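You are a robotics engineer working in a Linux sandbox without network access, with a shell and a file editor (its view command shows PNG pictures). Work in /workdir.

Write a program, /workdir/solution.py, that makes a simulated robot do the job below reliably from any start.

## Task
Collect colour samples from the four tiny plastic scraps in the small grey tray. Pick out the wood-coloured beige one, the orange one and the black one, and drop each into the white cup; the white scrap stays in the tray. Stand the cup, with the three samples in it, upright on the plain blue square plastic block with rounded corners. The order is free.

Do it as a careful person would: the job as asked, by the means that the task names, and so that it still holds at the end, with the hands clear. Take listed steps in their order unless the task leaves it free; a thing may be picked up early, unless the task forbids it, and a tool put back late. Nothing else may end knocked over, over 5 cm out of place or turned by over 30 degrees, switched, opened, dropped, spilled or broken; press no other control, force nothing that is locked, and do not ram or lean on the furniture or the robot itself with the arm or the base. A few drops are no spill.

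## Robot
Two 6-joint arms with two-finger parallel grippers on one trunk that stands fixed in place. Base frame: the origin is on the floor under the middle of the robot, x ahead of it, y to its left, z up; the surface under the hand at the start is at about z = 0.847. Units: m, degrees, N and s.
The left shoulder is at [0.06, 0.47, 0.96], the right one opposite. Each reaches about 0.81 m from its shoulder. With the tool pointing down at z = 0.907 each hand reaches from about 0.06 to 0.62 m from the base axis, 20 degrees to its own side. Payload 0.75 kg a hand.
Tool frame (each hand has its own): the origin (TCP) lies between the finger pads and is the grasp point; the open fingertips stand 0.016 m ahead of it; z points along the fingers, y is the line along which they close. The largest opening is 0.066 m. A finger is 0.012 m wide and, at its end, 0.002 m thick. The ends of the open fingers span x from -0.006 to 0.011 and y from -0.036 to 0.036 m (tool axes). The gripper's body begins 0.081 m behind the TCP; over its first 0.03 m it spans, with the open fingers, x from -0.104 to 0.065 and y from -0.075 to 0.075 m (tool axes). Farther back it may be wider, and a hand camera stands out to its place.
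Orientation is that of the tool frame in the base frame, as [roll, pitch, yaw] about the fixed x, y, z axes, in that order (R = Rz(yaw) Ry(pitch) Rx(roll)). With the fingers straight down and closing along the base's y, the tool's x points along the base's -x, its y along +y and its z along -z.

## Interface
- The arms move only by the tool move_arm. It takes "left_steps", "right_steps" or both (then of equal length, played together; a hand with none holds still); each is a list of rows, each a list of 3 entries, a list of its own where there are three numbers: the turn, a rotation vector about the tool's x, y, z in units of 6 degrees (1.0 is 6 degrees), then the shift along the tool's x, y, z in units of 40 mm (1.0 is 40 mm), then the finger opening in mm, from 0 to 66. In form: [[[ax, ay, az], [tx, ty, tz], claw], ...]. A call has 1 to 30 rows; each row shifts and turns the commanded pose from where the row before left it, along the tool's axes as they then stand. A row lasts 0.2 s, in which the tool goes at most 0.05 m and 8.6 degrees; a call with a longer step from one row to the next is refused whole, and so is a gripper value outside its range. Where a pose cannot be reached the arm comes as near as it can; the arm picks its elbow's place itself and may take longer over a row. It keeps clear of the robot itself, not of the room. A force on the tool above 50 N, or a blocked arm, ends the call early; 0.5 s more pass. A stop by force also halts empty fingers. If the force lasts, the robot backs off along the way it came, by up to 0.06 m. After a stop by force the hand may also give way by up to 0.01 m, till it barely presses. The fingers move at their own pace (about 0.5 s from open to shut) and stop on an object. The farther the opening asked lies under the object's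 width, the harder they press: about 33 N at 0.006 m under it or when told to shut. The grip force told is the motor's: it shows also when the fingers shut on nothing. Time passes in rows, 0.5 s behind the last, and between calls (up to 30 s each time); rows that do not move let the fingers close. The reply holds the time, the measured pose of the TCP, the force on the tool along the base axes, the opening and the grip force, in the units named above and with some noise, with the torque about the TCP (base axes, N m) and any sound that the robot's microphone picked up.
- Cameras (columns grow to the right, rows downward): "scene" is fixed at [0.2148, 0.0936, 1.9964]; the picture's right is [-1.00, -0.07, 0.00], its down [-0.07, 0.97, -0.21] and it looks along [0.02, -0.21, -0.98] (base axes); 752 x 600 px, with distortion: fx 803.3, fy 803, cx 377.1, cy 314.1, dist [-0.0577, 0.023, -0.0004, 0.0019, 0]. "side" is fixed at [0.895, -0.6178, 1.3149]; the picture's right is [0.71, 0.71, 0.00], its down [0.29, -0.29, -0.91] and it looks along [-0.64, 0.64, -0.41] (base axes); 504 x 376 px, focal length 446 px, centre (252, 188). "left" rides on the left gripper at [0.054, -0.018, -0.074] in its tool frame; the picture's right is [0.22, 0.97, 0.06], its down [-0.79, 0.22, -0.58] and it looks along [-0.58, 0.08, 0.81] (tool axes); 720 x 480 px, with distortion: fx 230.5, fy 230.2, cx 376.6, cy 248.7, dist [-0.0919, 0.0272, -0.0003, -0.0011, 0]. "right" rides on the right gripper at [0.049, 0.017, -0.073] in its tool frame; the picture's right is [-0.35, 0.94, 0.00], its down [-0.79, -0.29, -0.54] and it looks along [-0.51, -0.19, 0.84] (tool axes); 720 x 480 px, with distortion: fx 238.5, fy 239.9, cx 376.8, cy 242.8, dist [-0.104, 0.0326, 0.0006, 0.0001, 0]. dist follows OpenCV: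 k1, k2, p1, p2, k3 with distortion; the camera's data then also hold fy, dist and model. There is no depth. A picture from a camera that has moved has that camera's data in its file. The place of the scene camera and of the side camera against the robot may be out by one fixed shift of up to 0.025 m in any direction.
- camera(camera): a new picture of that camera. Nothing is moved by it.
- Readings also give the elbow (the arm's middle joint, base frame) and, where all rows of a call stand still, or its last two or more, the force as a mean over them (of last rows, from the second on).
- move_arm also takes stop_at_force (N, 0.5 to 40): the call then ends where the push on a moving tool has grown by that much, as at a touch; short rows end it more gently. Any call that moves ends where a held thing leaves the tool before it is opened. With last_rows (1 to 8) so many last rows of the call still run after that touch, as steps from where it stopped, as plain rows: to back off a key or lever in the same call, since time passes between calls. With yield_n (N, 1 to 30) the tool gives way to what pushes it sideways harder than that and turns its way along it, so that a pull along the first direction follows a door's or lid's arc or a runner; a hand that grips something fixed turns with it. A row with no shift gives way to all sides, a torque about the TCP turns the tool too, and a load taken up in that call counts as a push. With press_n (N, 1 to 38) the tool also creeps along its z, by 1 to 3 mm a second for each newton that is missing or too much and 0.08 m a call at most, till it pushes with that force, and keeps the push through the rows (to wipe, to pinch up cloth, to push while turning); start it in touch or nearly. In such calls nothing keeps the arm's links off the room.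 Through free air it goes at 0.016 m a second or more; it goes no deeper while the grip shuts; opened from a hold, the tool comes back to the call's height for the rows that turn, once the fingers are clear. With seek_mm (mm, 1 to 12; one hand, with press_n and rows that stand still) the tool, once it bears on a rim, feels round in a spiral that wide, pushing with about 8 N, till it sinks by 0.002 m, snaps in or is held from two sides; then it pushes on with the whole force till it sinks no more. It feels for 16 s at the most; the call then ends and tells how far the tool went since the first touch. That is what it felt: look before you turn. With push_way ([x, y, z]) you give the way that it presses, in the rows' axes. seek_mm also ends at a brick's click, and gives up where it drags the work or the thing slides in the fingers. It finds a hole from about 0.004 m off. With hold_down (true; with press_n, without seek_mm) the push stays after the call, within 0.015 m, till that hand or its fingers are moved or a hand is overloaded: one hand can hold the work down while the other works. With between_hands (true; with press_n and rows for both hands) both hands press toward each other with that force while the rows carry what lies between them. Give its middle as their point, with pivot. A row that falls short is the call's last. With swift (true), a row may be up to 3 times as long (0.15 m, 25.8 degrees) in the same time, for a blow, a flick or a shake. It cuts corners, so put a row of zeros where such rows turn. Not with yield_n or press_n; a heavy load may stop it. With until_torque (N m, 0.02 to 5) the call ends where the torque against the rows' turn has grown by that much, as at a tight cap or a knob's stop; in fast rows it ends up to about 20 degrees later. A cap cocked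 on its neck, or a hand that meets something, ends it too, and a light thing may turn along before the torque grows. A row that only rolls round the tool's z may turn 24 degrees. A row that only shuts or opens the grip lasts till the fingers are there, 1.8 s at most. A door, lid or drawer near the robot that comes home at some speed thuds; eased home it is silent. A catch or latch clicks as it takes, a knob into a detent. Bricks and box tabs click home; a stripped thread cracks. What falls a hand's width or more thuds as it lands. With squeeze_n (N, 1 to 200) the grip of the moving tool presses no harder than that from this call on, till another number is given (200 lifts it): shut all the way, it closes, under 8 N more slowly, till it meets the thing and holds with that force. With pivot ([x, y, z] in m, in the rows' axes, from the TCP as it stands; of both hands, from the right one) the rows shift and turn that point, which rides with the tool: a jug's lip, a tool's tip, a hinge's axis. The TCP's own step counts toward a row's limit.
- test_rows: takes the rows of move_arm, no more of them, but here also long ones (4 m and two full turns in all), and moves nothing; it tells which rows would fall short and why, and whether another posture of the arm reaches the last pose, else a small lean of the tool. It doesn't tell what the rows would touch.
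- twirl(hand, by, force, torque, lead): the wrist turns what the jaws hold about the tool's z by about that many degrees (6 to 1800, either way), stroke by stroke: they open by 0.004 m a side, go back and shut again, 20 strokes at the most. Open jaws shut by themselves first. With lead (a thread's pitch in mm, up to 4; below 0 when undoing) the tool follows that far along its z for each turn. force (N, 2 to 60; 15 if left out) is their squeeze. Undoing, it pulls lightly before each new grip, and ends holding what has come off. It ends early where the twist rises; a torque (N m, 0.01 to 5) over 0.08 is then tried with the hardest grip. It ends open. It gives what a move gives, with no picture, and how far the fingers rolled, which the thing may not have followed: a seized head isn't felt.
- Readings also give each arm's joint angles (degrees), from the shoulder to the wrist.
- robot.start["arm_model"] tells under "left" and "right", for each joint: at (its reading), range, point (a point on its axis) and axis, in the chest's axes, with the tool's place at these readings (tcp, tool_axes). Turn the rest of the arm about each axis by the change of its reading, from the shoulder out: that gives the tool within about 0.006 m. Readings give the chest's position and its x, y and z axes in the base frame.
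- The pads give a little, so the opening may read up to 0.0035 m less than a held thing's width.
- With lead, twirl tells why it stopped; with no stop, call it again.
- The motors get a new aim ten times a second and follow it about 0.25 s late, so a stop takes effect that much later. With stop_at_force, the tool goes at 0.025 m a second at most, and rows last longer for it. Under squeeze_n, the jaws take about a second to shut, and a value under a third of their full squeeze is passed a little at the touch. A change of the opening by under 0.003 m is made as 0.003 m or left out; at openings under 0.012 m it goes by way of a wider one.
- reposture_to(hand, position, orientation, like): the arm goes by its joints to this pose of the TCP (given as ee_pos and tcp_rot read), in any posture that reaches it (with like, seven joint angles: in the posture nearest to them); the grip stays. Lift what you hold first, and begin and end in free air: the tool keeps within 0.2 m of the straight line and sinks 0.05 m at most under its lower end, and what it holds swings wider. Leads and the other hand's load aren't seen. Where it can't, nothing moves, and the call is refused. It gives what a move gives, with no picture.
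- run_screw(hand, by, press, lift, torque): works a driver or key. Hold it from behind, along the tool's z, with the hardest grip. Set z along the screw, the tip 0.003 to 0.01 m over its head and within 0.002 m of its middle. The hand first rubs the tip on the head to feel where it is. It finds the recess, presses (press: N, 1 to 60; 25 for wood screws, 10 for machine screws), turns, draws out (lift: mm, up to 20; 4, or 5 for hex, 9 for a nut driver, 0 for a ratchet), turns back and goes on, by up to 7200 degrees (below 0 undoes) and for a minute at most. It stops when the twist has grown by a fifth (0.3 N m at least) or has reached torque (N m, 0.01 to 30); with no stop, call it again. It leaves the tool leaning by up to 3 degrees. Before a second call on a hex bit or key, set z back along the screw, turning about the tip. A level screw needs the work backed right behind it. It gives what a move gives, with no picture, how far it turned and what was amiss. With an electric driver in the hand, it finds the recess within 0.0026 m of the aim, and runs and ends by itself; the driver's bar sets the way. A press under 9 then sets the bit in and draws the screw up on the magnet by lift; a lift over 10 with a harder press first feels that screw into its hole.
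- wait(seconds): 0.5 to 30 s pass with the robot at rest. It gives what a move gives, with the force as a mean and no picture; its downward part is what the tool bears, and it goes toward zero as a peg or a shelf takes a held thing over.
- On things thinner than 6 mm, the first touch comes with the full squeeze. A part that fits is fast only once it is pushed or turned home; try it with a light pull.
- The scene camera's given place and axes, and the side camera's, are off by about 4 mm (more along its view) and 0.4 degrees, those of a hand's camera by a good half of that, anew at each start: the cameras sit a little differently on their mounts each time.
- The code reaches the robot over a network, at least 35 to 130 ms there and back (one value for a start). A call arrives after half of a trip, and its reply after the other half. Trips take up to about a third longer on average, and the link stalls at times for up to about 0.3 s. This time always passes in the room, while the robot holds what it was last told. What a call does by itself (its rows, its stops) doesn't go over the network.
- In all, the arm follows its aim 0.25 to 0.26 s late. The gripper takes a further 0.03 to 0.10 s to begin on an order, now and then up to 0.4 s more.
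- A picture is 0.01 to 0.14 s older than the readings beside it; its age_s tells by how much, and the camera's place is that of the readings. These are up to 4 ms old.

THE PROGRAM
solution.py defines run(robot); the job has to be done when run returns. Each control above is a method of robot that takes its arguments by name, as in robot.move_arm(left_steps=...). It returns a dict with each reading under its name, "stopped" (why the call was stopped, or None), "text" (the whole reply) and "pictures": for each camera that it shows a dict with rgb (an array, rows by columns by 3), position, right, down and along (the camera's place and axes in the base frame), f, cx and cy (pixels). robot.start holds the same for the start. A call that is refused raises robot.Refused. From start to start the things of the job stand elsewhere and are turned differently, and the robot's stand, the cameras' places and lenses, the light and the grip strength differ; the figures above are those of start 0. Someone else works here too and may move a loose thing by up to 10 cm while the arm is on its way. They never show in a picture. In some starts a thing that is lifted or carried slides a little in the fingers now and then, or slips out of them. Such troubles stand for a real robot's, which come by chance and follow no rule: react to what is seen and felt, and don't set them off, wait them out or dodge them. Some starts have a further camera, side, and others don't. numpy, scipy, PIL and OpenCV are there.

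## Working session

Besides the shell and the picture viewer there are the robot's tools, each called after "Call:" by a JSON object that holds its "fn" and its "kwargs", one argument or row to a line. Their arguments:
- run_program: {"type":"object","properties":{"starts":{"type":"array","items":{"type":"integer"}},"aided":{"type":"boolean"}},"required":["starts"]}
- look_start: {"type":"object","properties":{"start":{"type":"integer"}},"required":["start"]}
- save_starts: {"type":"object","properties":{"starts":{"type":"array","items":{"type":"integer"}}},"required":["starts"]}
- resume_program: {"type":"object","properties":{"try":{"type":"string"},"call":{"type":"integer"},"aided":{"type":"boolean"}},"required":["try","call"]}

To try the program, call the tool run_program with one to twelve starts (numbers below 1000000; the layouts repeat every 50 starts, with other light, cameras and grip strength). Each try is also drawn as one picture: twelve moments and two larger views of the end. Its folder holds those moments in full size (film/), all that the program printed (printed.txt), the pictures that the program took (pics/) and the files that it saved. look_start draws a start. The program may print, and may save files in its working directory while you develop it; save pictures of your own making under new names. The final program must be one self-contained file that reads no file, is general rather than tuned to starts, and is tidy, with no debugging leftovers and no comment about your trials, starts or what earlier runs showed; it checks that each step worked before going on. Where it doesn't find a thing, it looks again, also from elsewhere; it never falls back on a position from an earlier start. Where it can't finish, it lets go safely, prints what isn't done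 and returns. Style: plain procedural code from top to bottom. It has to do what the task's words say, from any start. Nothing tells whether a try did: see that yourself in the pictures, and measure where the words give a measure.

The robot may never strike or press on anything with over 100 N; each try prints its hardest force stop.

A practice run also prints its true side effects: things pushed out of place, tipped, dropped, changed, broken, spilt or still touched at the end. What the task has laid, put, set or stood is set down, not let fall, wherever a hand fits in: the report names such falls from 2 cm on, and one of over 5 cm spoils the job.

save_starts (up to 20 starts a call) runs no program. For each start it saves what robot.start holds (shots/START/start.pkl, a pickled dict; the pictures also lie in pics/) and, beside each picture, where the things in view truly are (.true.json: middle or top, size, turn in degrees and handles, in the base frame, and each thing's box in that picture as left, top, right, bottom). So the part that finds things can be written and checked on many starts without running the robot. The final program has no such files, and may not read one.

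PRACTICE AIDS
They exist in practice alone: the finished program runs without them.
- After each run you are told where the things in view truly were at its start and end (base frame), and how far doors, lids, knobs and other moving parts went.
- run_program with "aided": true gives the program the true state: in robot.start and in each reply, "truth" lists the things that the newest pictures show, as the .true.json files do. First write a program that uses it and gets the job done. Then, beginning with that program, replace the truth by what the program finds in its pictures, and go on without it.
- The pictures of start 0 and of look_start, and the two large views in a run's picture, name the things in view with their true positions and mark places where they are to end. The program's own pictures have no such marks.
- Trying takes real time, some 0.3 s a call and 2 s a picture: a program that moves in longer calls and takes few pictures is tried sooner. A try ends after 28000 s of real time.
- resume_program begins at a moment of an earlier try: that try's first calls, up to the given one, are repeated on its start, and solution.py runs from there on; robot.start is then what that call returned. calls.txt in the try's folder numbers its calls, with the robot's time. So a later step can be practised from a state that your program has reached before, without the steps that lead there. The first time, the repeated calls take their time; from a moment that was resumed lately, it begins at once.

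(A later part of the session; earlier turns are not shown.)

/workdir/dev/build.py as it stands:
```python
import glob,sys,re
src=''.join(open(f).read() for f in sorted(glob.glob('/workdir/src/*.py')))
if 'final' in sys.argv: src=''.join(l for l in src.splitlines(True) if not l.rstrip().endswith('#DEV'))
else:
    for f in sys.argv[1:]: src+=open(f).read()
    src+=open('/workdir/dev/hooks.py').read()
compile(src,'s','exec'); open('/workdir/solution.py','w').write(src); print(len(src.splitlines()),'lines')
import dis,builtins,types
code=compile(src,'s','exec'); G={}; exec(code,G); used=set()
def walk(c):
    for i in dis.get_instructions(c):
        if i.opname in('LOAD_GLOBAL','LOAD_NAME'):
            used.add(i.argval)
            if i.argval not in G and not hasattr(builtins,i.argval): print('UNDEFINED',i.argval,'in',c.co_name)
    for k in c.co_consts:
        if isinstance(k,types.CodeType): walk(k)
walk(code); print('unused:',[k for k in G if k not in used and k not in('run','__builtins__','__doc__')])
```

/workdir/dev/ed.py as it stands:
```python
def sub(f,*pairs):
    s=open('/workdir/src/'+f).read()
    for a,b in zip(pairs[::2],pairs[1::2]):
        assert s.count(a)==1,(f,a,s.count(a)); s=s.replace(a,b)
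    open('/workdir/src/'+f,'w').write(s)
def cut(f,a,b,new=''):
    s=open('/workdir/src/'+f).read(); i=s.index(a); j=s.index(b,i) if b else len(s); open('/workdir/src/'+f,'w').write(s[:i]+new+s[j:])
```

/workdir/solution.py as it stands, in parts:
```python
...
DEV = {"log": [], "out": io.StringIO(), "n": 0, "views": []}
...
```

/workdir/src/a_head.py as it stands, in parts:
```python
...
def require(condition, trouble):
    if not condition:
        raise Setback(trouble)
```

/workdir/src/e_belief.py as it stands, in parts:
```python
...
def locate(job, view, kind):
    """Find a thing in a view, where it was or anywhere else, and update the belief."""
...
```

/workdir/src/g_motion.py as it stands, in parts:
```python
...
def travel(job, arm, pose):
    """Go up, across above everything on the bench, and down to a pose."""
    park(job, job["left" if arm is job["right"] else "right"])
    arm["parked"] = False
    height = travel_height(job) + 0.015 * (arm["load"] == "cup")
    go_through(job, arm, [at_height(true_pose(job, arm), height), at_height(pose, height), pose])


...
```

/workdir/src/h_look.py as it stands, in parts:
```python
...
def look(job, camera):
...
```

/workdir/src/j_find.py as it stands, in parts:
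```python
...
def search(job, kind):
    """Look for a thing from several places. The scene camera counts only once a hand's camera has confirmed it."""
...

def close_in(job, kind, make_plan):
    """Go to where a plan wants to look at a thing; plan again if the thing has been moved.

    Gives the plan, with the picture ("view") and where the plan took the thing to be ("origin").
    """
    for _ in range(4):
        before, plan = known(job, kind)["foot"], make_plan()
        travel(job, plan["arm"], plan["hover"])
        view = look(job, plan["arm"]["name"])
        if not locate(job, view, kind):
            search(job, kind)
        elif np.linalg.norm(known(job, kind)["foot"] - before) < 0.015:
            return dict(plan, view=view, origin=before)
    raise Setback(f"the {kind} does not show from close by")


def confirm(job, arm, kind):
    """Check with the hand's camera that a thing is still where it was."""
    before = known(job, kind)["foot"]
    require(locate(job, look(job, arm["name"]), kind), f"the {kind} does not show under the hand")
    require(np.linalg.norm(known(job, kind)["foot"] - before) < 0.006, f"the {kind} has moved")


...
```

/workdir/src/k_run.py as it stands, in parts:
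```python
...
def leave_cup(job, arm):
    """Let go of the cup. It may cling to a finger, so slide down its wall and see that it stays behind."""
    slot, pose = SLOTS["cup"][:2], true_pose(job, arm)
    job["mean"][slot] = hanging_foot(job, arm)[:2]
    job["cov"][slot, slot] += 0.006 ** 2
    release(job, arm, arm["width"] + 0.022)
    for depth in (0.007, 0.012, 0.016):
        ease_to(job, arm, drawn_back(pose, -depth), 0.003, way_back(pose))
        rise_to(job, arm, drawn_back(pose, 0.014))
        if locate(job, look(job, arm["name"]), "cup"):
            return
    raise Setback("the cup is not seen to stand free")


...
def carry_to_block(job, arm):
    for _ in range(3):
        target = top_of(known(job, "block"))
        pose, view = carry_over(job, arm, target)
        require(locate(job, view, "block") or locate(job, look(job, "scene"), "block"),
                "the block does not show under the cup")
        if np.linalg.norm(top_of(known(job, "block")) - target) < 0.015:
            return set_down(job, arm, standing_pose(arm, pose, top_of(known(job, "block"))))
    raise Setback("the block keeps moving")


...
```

```bash
cd /workdir && grep -n "carry" runs/057_start3087/dev.txt | head; cat dev/hooks.py; cat src/d_things.py; grep -n "" runs/057_start3087/dev.txt | sed -n '175,215p' | cut -c1-220
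```

```text
169:  carry left [-26.9  51.3   0.  -36.3] 134.3
170:  carry right [10.3 26.6 -0.2  2. ] 6.6
177:  carry left [-26.9  51.3   0.3 -36.1] 142.6
178:  carry right [10.  26.3 -0.8  1.6] 6.7
184:  carry left [-26.8  51.3   1.  -36.2] 141.9
185:  carry right [73.5 26.4  1.  65.4] 6.7
190:  carry left [-26.8  51.3   0.6 -36.3] 141.8
191:  carry right [73.8 26.2  0.8 65.5] 6.7
196:  carry left [-27.   51.3   0.8 -36.3] 141.7
197:  carry right [10.  26.3 -0.   1.7] 6.7


# ---- development hooks
import pickle, time, inspect, traceback, io
np.set_printoptions(precision=1, suppress=True, linewidth=220)
DEV = {"log": [], "out": io.StringIO(), "n": 0, "views": []}
def dev_say(*a): print(*a, file=DEV["out"])
def dev_moved(job, arm, reply):
    who = [f.function for f in inspect.stack(0)[2:5]]
    h = arm["name"]
    dev_say("%3d t%.0f %s %s" % (DEV["n"], reply["t"], h[0], "<".join(who)), np.round(true_pose(job, arm) * [1e3, 1e3, 1e3, 57.3, 57.3, 57.3] - [0, 0, 1e3 * job["mean"][0], 0, 0, 0]).astype(int).tolist(),
            "lag", (read_pose(arm) - arm["aim"])[:3] * 1e3, "F", np.round(reply[h + "_contact_force"]).astype(int).tolist(), "w%.1f g%.0f" % (arm["width"] * 1e3, reply[h + "_gripper_force"]), reply["stopped"] or "",
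            *[l for l in reply["text"].split("\n") if not l.startswith(("t:", "left", "right", "chest"))])
def dev_located(job, view, kind, fits, best):
    t = thing_from(job, kind, best["mean"])
    dev_say("%3d   %s sees %s %d/%d score %.2f" % (DEV["n"], view["name"], kind, [f is best for f in fits].index(True), len(fits), best["score"]), "m%.2f v%.2f c%.0f" % tuple(best["dbg"][:3]), t["foot"] * 1e3, "%.0f" % np.degrees(t["yaw"]), t["size"] * 1e3, "err", best["mean"][SLOTS[view["name"]]] * [1e3, 1e3, 1e3, 57, 57, 57])
def dev_scraps(job, view, found, kind="tray"):
    dev_say("%3d   scraps" % DEV["n"], " ".join("%s a%.0f (%.1f %.1f)" % (c[:3], f["area"], *(f["at"][:2] * 1e3)) for c, f in found.items()))
    v = corrected(view, job["mean"])
    DEV["views"].append(dict(n=DEV["n"], view={k: v[k] for k in v if k not in ("tone", "free")}, free=np.packbits(v["free"] > 0.5), thing=known(job, kind)))
class DevRobot:
    def __init__(s, r): s.r = r; s.start = r.start; s.Refused = r.Refused; s.keep("start", {}, r.start)
    def keep(s, name, kw, r):
        DEV["log"].append((name, kw, dict(r, pictures={c: dict(p, rgb=None) for c, p in r.get("pictures", {}).items()})))
    def __getattr__(s, name):
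        def call(**kw):
            r = getattr(s.r, name)(**kw); DEV["n"] += 1; s.keep(name, kw, r); return r
        return call
plain_run = run
def run(robot):
    try: plain_run(DevRobot(robot))
    except Exception: print(traceback.format_exc()[-600:]); dev_say(traceback.format_exc())
    finally:
        pickle.dump((DEV["log"], DEV["views"]), open("calls.pkl", "wb")); open("dev.txt", "w").write(DEV["out"].getvalue())


# ---------------------------------------------------------------- tray, cup and block

# A size is half the length, half the width and the height. The radii of the corners and of
# the top edge (lip) are shares of the half width; taper is the foot's width over the top's.
SHAPES = {
    "tray": {"size": (0.070, 0.045, 0.045), "corner": 0.215, "lip": 0.029, "taper": 1.0,
             "contrast": (0, 1, 0.3)},
    "cup": {"size": (0.0385, 0.0385, 0.075), "corner": 1.0, "lip": 0.043, "taper": 0.8,
            "contrast": (0.6, 1, 0)},
    "block": {"size": (0.055, 0.055, 0.030), "corner": 0.23, "lip": 0.04, "taper": 1.0,
              "contrast": (0, 0.6, 0)},
}
FLOOR = 0.004       # thickness of the tray's and the cup's floor
CUP_FLOOR = 0.74    # radius of the cup's floor over that of its rim


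def ring(kind, size):
    """Points and outward normals round a thing's top, in its own frame."""
    radius = SHAPES[kind]["corner"] * size[1]
    core = np.array(size[:2]) - radius
    signs = np.array([[1, 1], [-1, 1], [-1, -1], [1, -1], [1, 1]])
    bent, straight = (16, 0) if kind == "cup" else (3, 14)
    points, normals = [], []
    for k in range(4):
        angles = np.pi / 2 * (k + np.r_[(np.arange(bent) + 0.5) / bent, np.ones(straight)])
        share = np.r_[np.zeros(bent), (np.arange(straight) + 0.5) / max(straight, 1)][:, None]
        normals.append(np.stack([np.cos(angles), np.sin(angles)], -1))
        points.append(core * (signs[k] + share * (signs[k + 1] - signs[k])) + radius * normals[-1])
    return np.vstack(points), np.vstack(normals)


def to_room(thing, points):
    return points @ turn(UP * thing["yaw"]).T + thing["foot"]


def to_thing(thing, points):
    return (points - thing["foot"]) @ turn(UP * thing["yaw"])


def raised(points, height):
    return np.concatenate([points, np.full(points.shape[:-1] + (1,), height)], -1)


def outline(thing, eye):
    """The edges of a thing that show from an eye given in its own frame."""
    kind, shape = thing["kind"], SHAPES[thing["kind"]]
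    flat, normals = ring(kind, thing["size"])
    usual, height = ring(kind, shape["size"])[0], shape["size"][2]
    outward = raised(normals, 0.0)
    flare = (1 - shape["taper"]) * (eye[2] / height - 1)
    facing = ((eye[:2] - usual * (1 + flare)) * normals).sum(1) / max(eye[2] - height, 0.01)
    wall_shows = facing > 0
    lip = shape["lip"] * thing["size"][1]
    rim = raised(flat - lip * normals, thing["size"][2] - lip)
    across = unit(np.cross(np.cross(UP, outward), eye - rim))
    at_rim, at_foot = ((1, 0.2, 0), (0.5, -0.5, 0)) if thing["on block"] else (shape["contrast"], (0, 0.8, 0.2))
    parts = [(rim + lip * across, across, at_rim, ~wall_shows),
             (raised(flat * shape["taper"], 0.001), outward, at_foot, wall_shows)]
    if kind != "block":
        parts += [(rim + lip * across, across, (1, 0.3, 0), wall_shows),
                  (rim - lip * across, across, (-1, 0, 0), (facing > -0.15) | (kind == "tray"))]
    if kind == "cup":
        sight = usual * CUP_FLOOR + (eye[:2] - usual * CUP_FLOOR) * height / max(eye[2], height)
        parts.append((raised(flat * CUP_FLOOR, FLOOR), outward, (-1, 0, 0),
                      np.linalg.norm(sight, axis=1) < 0.85 * shape["size"][0]))
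    points = np.vstack([points[shows] for points, _, _, shows in parts])
    beyond = points + 1e-3 * np.vstack([way[shows] for _, way, _, shows in parts])
    contrast = np.vstack([np.tile(contrast, (shows.sum(), 1)) for _, _, contrast, shows in parts])
    return to_room(thing, points), to_room(thing, beyond), contrast
175: 88 t145 l go_through<travel<look_towards [400, -44, 191, -57, 14, -20] lag [-2.3  3.3  1.4] F [-18, 25, -12] w23.6 g0 
176: 89   left sees block 0/1 score 0.91 m0.98 v0.75 c0 [ 491.3 -181.2  849.7] -18 [57.2 57.2 31. ] err [ 4.3 -0.9  4.9  3.5 -0.9  1.1]
177:  carry left [-26.9  51.3   0.3 -36.1] 142.6
178:  carry right [10.  26.3 -0.8  1.6] 6.7
179: 90 t149 l go_through<park<travel [82, 217, 216, -85, 1, 0] lag [ 1.8 -2.9 -4.3] F [1, -12, 6] w23.6 g0 
180: 91 t154 r go_through<travel<close_in [545, -70, 118, 10, 24, 11] lag [-3.5  1.6  3.4] F [-18, -15, -4] w20.3 g0 
181: 92   right sees cup 2/3 score 0.23 m0.29 v1.00 c7 [607.3 205.6 849.8] 0 [38.  38.  74.1] err [-0.3 -1.   0.1  1.7  1.3  1. ]
182: 93 t158 r go_through<park<park_arms [83, -216, 219, 85, 1, 0] lag [ 2.6  3.6 -1.8] F [1, 14, 6] w20.3 g0 
183: 94   scene sees cup 0/1 score 0.84 m0.84 v1.00 c0 [534.5 -39.5 849.8] 0 [38.  38.  74.1] err [ -8.5  -8.3 -14.5  -0.2   0.1   0.2]
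184:  carry left [-26.8  51.3   1.  -36.2] 141.9
185:  carry right [73.5 26.4  1.  65.4] 6.7
186: 95 t163 r go_through<travel<close_in [499, -24, 117, 74, 13, 24] lag [-4.5 -1.2  3.4] F [-20, -18, -5] w20.3 g0 
187: 96   right sees cup 0/3 score 0.05 m0.05 v1.00 c1 [534.7 -39.6 849. ] 0 [38.  38.  74.1] err [-0.2  0.1  2.2  0.6 -1.6  0.2]
188: 97 t167 r go_through<park<park_arms [82, -218, 218, 85, 1, 0] lag [ 2.3  2.3 -2.5] F [1, 14, 6] w20.3 g0 
189: 98   scene sees cup 0/1 score 0.80 m0.80 v1.00 c0 [534.6 -39.6 849.8] 0 [38.  38.  74.1] err [ -8.5  -8.1 -14.5  -0.2   0.1   0.2]
190:  carry left [-26.8  51.3   0.6 -36.3] 141.8
191:  carry right [73.8 26.2  0.8 65.5] 6.7
192: 99 t172 r go_through<travel<close_in [499, -24, 117, 74, 12, 23] lag [-4.6 -1.1  2.4] F [-20, -17, -4] w20.3 g0 
193:100   right sees cup 0/3 score 0.05 m0.05 v1.00 c0 [534.7 -39.6 849.1] 0 [38.  38.  74.1] err [-0.2  0.1  1.9  0.6 -1.7  0.2]
194:101 t176 r go_through<park<park_arms [82, -217, 221, 85, 1, 0] lag [1.7 3.2 0.8] F [1, 12, 6] w20.3 g0 
195:102   scene sees cup 0/1 score 0.81 m0.81 v1.00 c0 [534.5 -39.6 849.8] 0 [38.  38.  74.1] err [ -8.4  -8.  -14.5  -0.2   0.1   0.2]
196:  carry left [-27.   51.3   0.8 -36.3] 141.7
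197:  carry right [10.  26.3 -0.   1.7] 6.7
198:103 t181 r go_through<travel<close_in [545, -74, 117, 10, 24, 10] lag [-3.  -2.3  2.8] F [-21, -18, -5] w20.3 g0 
199:104   right sees cup 0/3 score 0.10 m0.10 v1.00 c1 [534.6 -40.  848.9] 0 [38.  38.  74.1] err [-0.   0.7  3.1  2.1  0.3  0.1]
200:105 t186 r go_through<park<park_arms [83, -216, 218, 85, 1, 0] lag [ 3.2  3.6 -2.5] F [3, 12, 6] w20.3 g0 
201:106   scene sees cup 0/1 score 0.81 m0.81 v1.00 c0 [534.5 -39.7 849.8] 0 [38.  38.  74.1] err [ -8.3  -7.9 -14.4  -0.2   0.1   0.2]
202:SETBACK the cup does not show from close by
203:107   scene sees block 0/1 score 1.00 m1.00 v1.00 c0 [ 491.2 -181.2  849.8] -18 [57.2 57.2 31. ] err [ -8.3  -7.9 -14.5  -0.2   0.1   0.2]
204:107   scene sees cup 0/1 score 0.82 m0.82 v1.00 c0 [534.5 -39.7 849.8] 0 [38.  38.  74.1] err [ -8.2  -7.8 -14.5  -0.2   0.1   0.2]
205:107   scene sees tray 0/1 score 0.94 m0.94 v1.00 c3 [452.4 115.1 850.7] 83 [73.3 42.3 40. ] err [ -8.1  -7.9 -17.4  -0.2   0.1   0.3]
206:  carry left [-27.2  51.3   0.9 -36.5] 142.0
207:  carry right [ 9.9 26.3 -0.9  1.5] 6.7
208:108 t190 r go_through<travel<look_towards [464, -197, 132, 34, 0, 1] lag [-2.7 -0.3  1.9] F [-20, -12, -7] w20.3 g0 
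209:109   right sees block 2/3 score -0.06 m0.19 v0.62 c9 [ 568.9 -451.1  851.1] -39 [57. 57. 31.] err [-0.5  1.9 -1.6  2.   0.8  0.3]
210:110 t194 r go_through<park<park_arms [81, -219, 214, 85, 0, -1] lag [ 0.6  1.  -5.2] F [0, 3, -6] w20.3 g0 
211:111   scene sees block 0/1 score 1.00 m1.00 v1.00 c0 [ 491.4 -180.1  850.7] -18 [57. 57. 31.] err [ -8.1  -7.9 -17.4  -0.2   0.1   0.3]
212:  carry left [-26.6  51.3   0.6 -36.2] 142.1
213:  carry right [73.7 26.4  0.2 65.4] 6.7
214:112 t198 r go_through<travel<close_in [502, -24, 117, 74, 13, 24] lag [-1.7 -1.6  2.9] F [-17, -14, -4] w20.3 g0 
215:113   right sees cup 0/3 score 0.05 m0.05 v1.00 c0 [534.5 -39.2 850.1] 0 [37.8 37.8 73.8] err [-0.6  0.4  2.9  0.5 -1.2  0.2]
```

```bash
cd /workdir/dev && python3 - <<'E'
from ed import *
sub('j_find.py','''def close_in(job, kind, make_plan):
''','''def bears_out(job, view, kind):
    """Whether a hand's picture shows a thing. A washed-out one cannot tell, so the other cameras' sighting stands."""
    return locate(job, view, kind) or job[view["name"]]["dazzled"]


def close_in(job, kind, make_plan):
''','''        travel(job, plan["arm"], plan["hover"])
        view = look(job, plan["arm"]["name"])
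        if not locate(job, view, kind):
''','''        if plan["arm"]["dazzled"]:
            search(job, kind)
        travel(job, plan["arm"], plan["hover"])
        view = look(job, plan["arm"]["name"])
        if not bears_out(job, view, kind):
''','''    require(locate(job, look(job, arm["name"]), kind), f"the {kind} does not show under the hand")
''','''    require(bears_out(job, look(job, arm["name"]), kind), f"the {kind} does not show under the hand")
''')
sub('k_run.py','''        if locate(job, look(job, arm["name"]), "cup"):
''','''        if bears_out(job, look(job, arm["name"]), "cup"):
''','''        require(locate(job, view, "block") or locate(job, look(job, "scene"), "block"),
''','''        require(bears_out(job, view, "block") or locate(job, look(job, "scene"), "block"),
''')
E
cd .. && python3 dev/build.py
```

```text
1496 lines
unused: ['time']
```

Call:
{"fn": "run_program", "kwargs": {
  "starts": [3087],
  "aided": true
}}

```text
start 3087: the program ran to its end; ended at 231 s after 140 calls; force stops 0; side effects: none; picture: runs/058_start3087/film.png
truly, at the start (base frame, m): purge scrap middle [0.476, 0.124, 0.85], turned 93.0 degrees; desiccant cup middle [0.534, -0.037, 0.878], turned 77.0 degrees; purge scrap middle [0.433, 0.157, 0.85], turned 124.0 degrees; purge scrap middle [0.45, 0.102, 0.85], turned -167.0 degrees; weighing riser top [0.489, -0.178, 0.869], turned 68.0 degrees; scrap tray middle [0.453, 0.115, 0.861], turned -98.0 degrees; purge scrap middle [0.456, 0.067, 0.85], turned -98.0 degrees; weighing riser middle [0.489, -0.178, 0.855], turned 72.0 degrees; printed gear middle [0.567, 0.076, 0.849], turned -56.0 degrees; printed bracket middle [0.627, -0.059, 0.862], turned -2.0 degrees
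truly, at the end (base frame, m): purge scrap middle [0.486, -0.177, 0.879], turned -56.0 degrees; desiccant cup middle [0.496, -0.184, 0.907], turned 61.0 degrees; purge scrap middle [0.499, -0.201, 0.881], turned 52.0 degrees; purge scrap middle [0.484, -0.196, 0.879], turned 145.0 degrees; weighing riser top [0.489, -0.178, 0.869], turned 68.0 degrees; scrap tray middle [0.458, 0.122, 0.861], turned -99.0 degrees
truly, parts that move: printer nine bed slides from -220 (shut) to 24 (open) mm: -120 at the start, -120 to -120 on the way, -120 at the end
Not done: the beige scrap is not seen in the cup
```

```bash
cd /workdir && sed -n '176,290p' runs/058_start3087/dev.txt | grep -v "ease miss" | cut -c1-170
```

```text
 87 t142 r go_through<travel<look_towards [462, -198, 133, 34, 0, 1] lag [-3.4  1.2  3. ] F [-19, -12, -8] w20.3 g0 
 88   right sees block 0/3 score -0.03 m0.04 v0.76 c0 [ 488.9 -181.9  849. ] -18 [57.4 57.4 31.4] err [ 1.2 -0.4  0.3 -0.3 -0.7 -0.1]
 89 t146 r go_through<park<travel [82, -220, 215, 85, 0, -1] lag [ 1.4  0.2 -5.6] F [1, 6, -2] w20.3 g0 
 90 t149 l go_through<travel<look_towards [400, -49, 190, -57, 13, -20] lag [-1.3 -1.2  0.6] F [-19, 26, -13] w23.4 g0 
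 91   left sees block 0/1 score 0.92 m1.00 v0.74 c1 [ 490.3 -182.7  849.2] -18 [57.4 57.4 31.2] err [ 2.5 -2.4  5.9  3.6 -0.9  1.2]
  carry left [-26.6  51.3   0.6 -36. ] 141.8
  carry right [ 9.4 26.3 -1.   1. ] 6.3
 92 t153 l go_through<park<park_arms [82, 217, 219, -85, 0, 0] lag [ 2.4 -2.7 -2.1] F [2, -13, 5] w23.4 g0 
 93   scene sees cup 0/1 score 0.84 m0.84 v1.00 c0 [533.8 -40.7 849.3] 0 [38.1 38.1 74.3] err [ -9.2  -8.8 -12.2  -0.2   0.1   0. ]
 94 t158 r go_through<travel<close_in [542, -74, 118, 10, 25, 11] lag [-3.9 -0.6  3.5] F [-15, -13, -1] w20.3 g0 
 95   right sees cup 0/3 score 0.08 m0.08 v1.00 c1 [532.1 -42.3 849.7] 0 [38.1 38.1 74.3] err [ 2.4  2.1 -1.1  1.1 -0.6 -0.4]
 96 t160 r ease_to<take_cup<stand_cup [549, -71, 104, 9, 26, 10] lag [-2.   1.9  7.4] F [2, 3, 6] w24.3 g0 
 97 t160 r ease_to<take_cup<stand_cup [548, -74, 90, 9, 25, 10] lag [-1.3  1.6  4. ] F [7, 6, 8] w24.3 g0 
 98   right sees cup 0/3 score 0.05 m0.07 v0.95 c1 [533.2 -40.7 848.5] 0 [38.1 38.1 74.3] err [ 0.9 -0.1  1.7  1.7 -0.9 -0.2]
 99 t162 r ease_to<take_cup<stand_cup [549, -73, 73, 10, 25, 10] lag [-0.4  2.   7.9] F [4, 4, 6] w24.3 g0 
100 t163 r ease_to<take_cup<stand_cup [548, -74, 59, 9, 25, 10] lag [-0.1  1.3  6.8] F [-2, -4, 3] w24.3 g0 
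101 t164 r ease_to<take_cup<stand_cup [548, -74, 55, 9, 25, 10] lag [0.3 0.8 8.1] F [3, 3, 6] w24.3 g0 
102 t167 r grip<take_cup<stand_cup [546, -74, 50, 9, 25, 10] lag [-1.2  1.   3.4] F [-1, 0, 4] w4.0 g8 
  carry right [ 9.4 26.3 -1.   1. ] 6.4
103 t170 r go_through<travel<carry_over [496, -214, 113, 1, 25, 6] lag [ -2.8   3.2 -11.7] F [15, 11, 2] w4.0 g8 
   hanging [ 0.1  0.5  1.1  2.   3.9 -0. ] 0.23
104   right sees block 0/3 score 0.22 m0.42 v0.35 c1 [ 489.  -181.   848.9] -18 [57.3 57.3 31.1] err [ 1.8 -2.4  1.5 -0.7 -0.8 -0.2]
105 t172 r ease_to<set_down<carry_to_block [500, -217, 106, 1, 26, 6] lag [-2.2  2.8 -7. ] F [12, 8, 2] w4.0 g8 
106 t173 r ease_to<set_down<carry_to_block [501, -219, 103, 1, 27, 6] lag [ 0.1  0.4 -2.2] F [10, 5, 4] w4.0 g8 
107 t174 r ease_to<set_down<carry_to_block [499, -217, 102, 1, 27, 6] lag [-0.1  0.6  3.3] F [-2, -2, 0] w4.0 g8 
108 t175 r ease_to<set_down<carry_to_block [498, -216, 99, 1, 27, 6] lag [-0.5  1.4  6.4] F [0, -1, 4] w4.0 g8 
109 t176 r ease_to<set_down<carry_to_block [498, -217, 91, 1, 26, 6] lag [-1.7  1.4  3.3] F [-9, -6, -1] w4.0 g8 
110 t176 r ease_to<set_down<carry_to_block [499, -215, 87, 1, 26, 6] lag [-1.2  3.4  6.9] F [3, 3, 6] w4.0 g8 
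111 t177 r ease_to<set_down<carry_to_block [499, -217, 81, 1, 26, 6] lag [-0.9  2.9  6.3] F [2, 2, 6] w4.0 g8 
112 t178 r release<leave_cup<set_down [499, -218, 80, 1, 26, 6] lag [-0.9  2.1  6. ] F [2, 2, 6] w25.9 g0 
113 t179 r ease_to<leave_cup<set_down [500, -217, 73, 1, 26, 6] lag [-2.6  1.9  3.8] F [-6, -2, 3] w25.9 g0 
114 t180 r rise_to<leave_cup<set_down [496, -220, 74, 1, 24, 5] lag [ -4.   -0.2 -16.8] F [-1, 0, -9] w25.9 g0 
115 t182 r rise_to<leave_cup<set_down [496, -220, 93, 1, 24, 5] lag [ -2.5  -0.7 -18.3] F [0, -1, -10] w25.9 g0 
116   right sees cup 0/3 score 0.11 m0.16 v0.83 c1 [ 489.6 -186.2  882.3] 0 [38.1 38.1 74.3] err [ 0.6  2.6 -5.3 -0.8  0.2  0.1]
  look left [ 91.9 -36.1 -32.9  67.3  16.4  58.6] 31.2
  look right [-48.4  -4.8  -0.8  35.6 -17.1   1.3] 4.8
117 t186 r go_through<park<travel [80, -221, 215, 85, 1, -1] lag [-0.2 -1.  -5.7] F [1, 2, -9] w25.9 g0 
118 t193 l go_through<travel<close_in [444, -93, 202, 79, 32, -32] lag [-2.6  2.  -1.8] F [-14, 23, -10] w23.4 g0 
119 t194 l go_through<travel<close_in [471, -116, 201, 91, 34, -34] lag [-0.7  0.4 -1.9] F [-19, 29, -10] w23.4 g0 
120   left sees cup 0/1 score 0.84 m0.85 v0.96 c2 [ 495.4 -183.8  880.4] 0 [38.1 38.1 74.4] err [ 0.4 -1.4  2.4  2.9 -1.5  1. ]
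120   scraps ora a167 (2.8 -17.5) bei a0 (-3.1 2.9) whi a0 (-0.1 -0.1) bla a16 (-10.8 -16.8)
  look left [ 92.1 -38.1 -33.8  71.  -10.8  21.3] 26.2
  look right [-34.1   3.7  14.7  37.7  34.    2.1] 5.2
121 t196 l go_through<travel<close_in [503, -112, 163, 93, 35, -36] lag [-0.3  0.3 -3.6] F [-19, 24, -5] w23.4 g0 
122   left sees cup 0/1 score 0.87 m0.87 v1.00 c1 [ 495.7 -183.8  880.5] 0 [38.1 38.1 74.4] err [-0.3 -1.2  1.4  2.9 -1.5  0.8]
122   scraps ora a169 (3.5 -17.8) bei a4 (-4.2 2.8) whi a1 (28.8 8.7) bla a24 (-10.8 -15.7)
  look left [ 84.2 -34.1 -28.9  70.4  55.7  58.1] 46.9
  look right [118.3   2.4  -9.5  26.7 -13.2  20.4] 5.1
123 t198 l go_through<travel<close_in [451, -111, 176, 85, 25, -35] lag [  3.9  -2.6 -27.3] F [15, -22, 3] w23.4 g0 
124   left sees cup 0/1 score 0.87 m0.87 v1.00 c1 [ 495.8 -184.   880.4] 0 [38.1 38.1 74.4] err [-0.5 -0.6 -0.2  2.9 -1.6  1.1]
124   scraps ora a123 (3.7 -18.0) bei a0 (-0.5 -28.1) whi a0 (-0.1 -0.1) bla a1 (-8.2 -21.2)
125 t204 l go_through<park<park_arms [82, 217, 220, -84, 0, 0] lag [ 1.9 -2.9 -1.6] F [1, -12, 6] w23.4 g0 
126   scene sees block 0/1 score 0.91 m1.00 v0.71 c0 [ 490.2 -182.8  849.2] -18 [57.4 57.4 31.3] err [ -9.1  -8.7 -11.4  -0.2   0.1   0. ]
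126   scene sees cup 0/1 score 0.89 m0.89 v1.00 c2 [ 496.1 -187.8  881. ] 0 [38.  38.  74.2] err [ -8.9  -7.6 -12.9  -0.2   0.1   0. ]
126   scene sees tray 0/1 score 0.84 m0.84 v1.00 c7 [455.9 117.2 850.8] 82 [73.4 42.3 39.4] err [ -8.8  -7.7 -16.3  -0.3   0.1   0.3]
  look left [-167.6   -8.     0.9   29.6    6.5   25.3] 8.0
  look right [-86.  -18.   34.2  75.   11.9  16.3] 16.0
127 t208 l go_through<travel<close_in [425, 105, 171, -169, 8, 1] lag [-2.8  0.3  0.4] F [-18, 18, -11] w23.4 g0 
128   left sees tray 0/1 score 0.98 m0.98 v0.99 c2 [455.8 117.1 851.3] 82 [73.2 42.3 39.1] err [ 1.2 -1.3  2.6  3.5 -1.7  1.2]
128   scraps ora a0 (-0.2 -0.3) bei a0 (-0.2 -0.3) whi a96 (-49.0 -8.6) bla a2 (62.1 36.1)
129 t212 l go_through<park<park_arms [83, 217, 216, -85, 1, 0] lag [ 2.8 -3.4 -2.4] F [2, -12, 6] w23.4 g0 
130   scene sees block 0/1 score 0.90 m0.98 v0.72 c0 [ 490.6 -180.6  851.3] -18 [56.9 57.  31. ] err [ -8.8  -7.6 -17.5  -0.3   0.1   0.3]
130   scene sees cup 0/1 score 0.92 m0.92 v1.00 c0 [ 496.7 -186.1  882.4] 0 [37.8 37.8 73.8] err [ -8.6  -6.9 -17.5  -0.3   0.1   0.3]
130   scene sees tray 0/1 score 1.00 m1.00 v1.00 c0 [455.9 117.5 851.4] 82 [73.2 42.3 39. ] err [ -8.6  -6.9 -17.7  -0.3   0.1   0.3]
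   stray [450. 202.] 0.02
  look left [ 92.1 -39.3 -34.2  72.5   5.3  58.3] 33.4
  look right [-29.6  -1.9  12.7  43.3   5.4   6.4] 5.3
131 t219 l go_through<travel<close_in [460, -92, 201, 80, 33, -35] lag [-1.9  0.9 -2.4] F [-15, 22, -7] w23.4 g0 
132 t220 l go_through<travel<close_in [487, -114, 201, 91, 36, -38] lag [-1.2  0.  -1. ] F [-20, 29, -10] w23.4 g0 
133   left sees cup 0/1 score 0.81 m0.84 v0.88 c1 [ 496.6 -185.2  882.9] 0 [37.7 37.7 73.7] err [ 1.3 -3.7  1.5  2.9 -1.6  1. ]
133   scraps ora a151 (3.5 -17.5) bei a0 (-3.7 5.3) whi a1 (-5.6 -11.9) bla a33 (-11.6 -16.4)
  look left [ 92.2 -40.3 -34.2  69.3  -9.5  40.5] 24.8
  look right [-28.2   6.2  12.2  39.2  30.1   3.1] 5.1
134 t222 l go_through<travel<close_in [502, -116, 183, 93, 36, -38] lag [-0.5 -0.6 -1.8] F [-20, 26, -7] w23.4 g0 
135   left sees cup 0/1 score 0.81 m0.83 v0.94 c0 [ 496.7 -185.2  882.9] 0 [37.7 37.7 73.7] err [ 1.1 -3.7  1.1  2.8 -1.4  1. ]
135   scraps ora a167 (3.2 -18.1) bei a16 (-5.6 3.9) whi a2 (27.8 10.3) bla a57 (-10.9 -16.1)
  look left [ 92.2 -38.  -34.2  62.    9.1  32.4] 45.3
  look right [131.3  -0.6  -5.7  28.5  -4.9  20.2] 5.3
136 t223 l go_through<travel<close_in [487, -124, 176, 93, 36, -36] lag [ 1.9 -0.3 -1.3] F [-10, 17, -4] w23.4 g0 
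137   left sees cup 0/1 score 0.84 m0.87 v0.90 c1 [ 496.5 -185.3  882.8] 0 [37.7 37.7 73.7] err [ 1.7 -3.5  1.4  2.6 -1.5  1. ]
137   scraps ora a164 (3.3 -17.6) bei a4 (-4.4 4.1) whi a1 (25.1 14.1) bla a23 (-10.8 -15.6)
138 t230 l go_through<park<park_arms [106, 193, 213, -72, 3, -2] lag [ 0.1 -4.9 -2.7] F [3, -12, 6] w23.4 g0 
139 t231 l go_through<park<park_arms [81, 216, 216, -83, 0, 0] lag [ 0.6 -4.1 -2.4] F [2, -12, 7] w23.4 g0 
140   scene sees block 0/1 score 0.92 m1.00 v0.72 c0 [ 490.5 -180.3  851.9] -18 [56.9 56.9 30.9] err [ -8.6  -6.9 -18.8  -0.3   0.1   0.3]
140   scene sees cup 0/1 score 0.89 m0.89 v1.00 c0 [ 496.6 -185.7  882.9] 0 [37.7 37.7 73.7] err [ -8.5  -6.3 -18.7  -0.4   0.2   0.3]
140   scene sees tray 0/1 score 1.00 m1.00 v1.00 c0 [455.9 117.5 851.9] 82 [73.1 42.2 38.9] err [ -8.5  -6.3 -18.7  -0.4   0.2   0.3]
```

```bash
cd /workdir && python3 dev/build.py final && cp solution.py dev/final_v4.py && grep -c "DEV\|dev_\|dbg\|truth" solution.py; awk 'length>120' solution.py | wc -l
```

```text
1443 lines
unused: []
0
0
```

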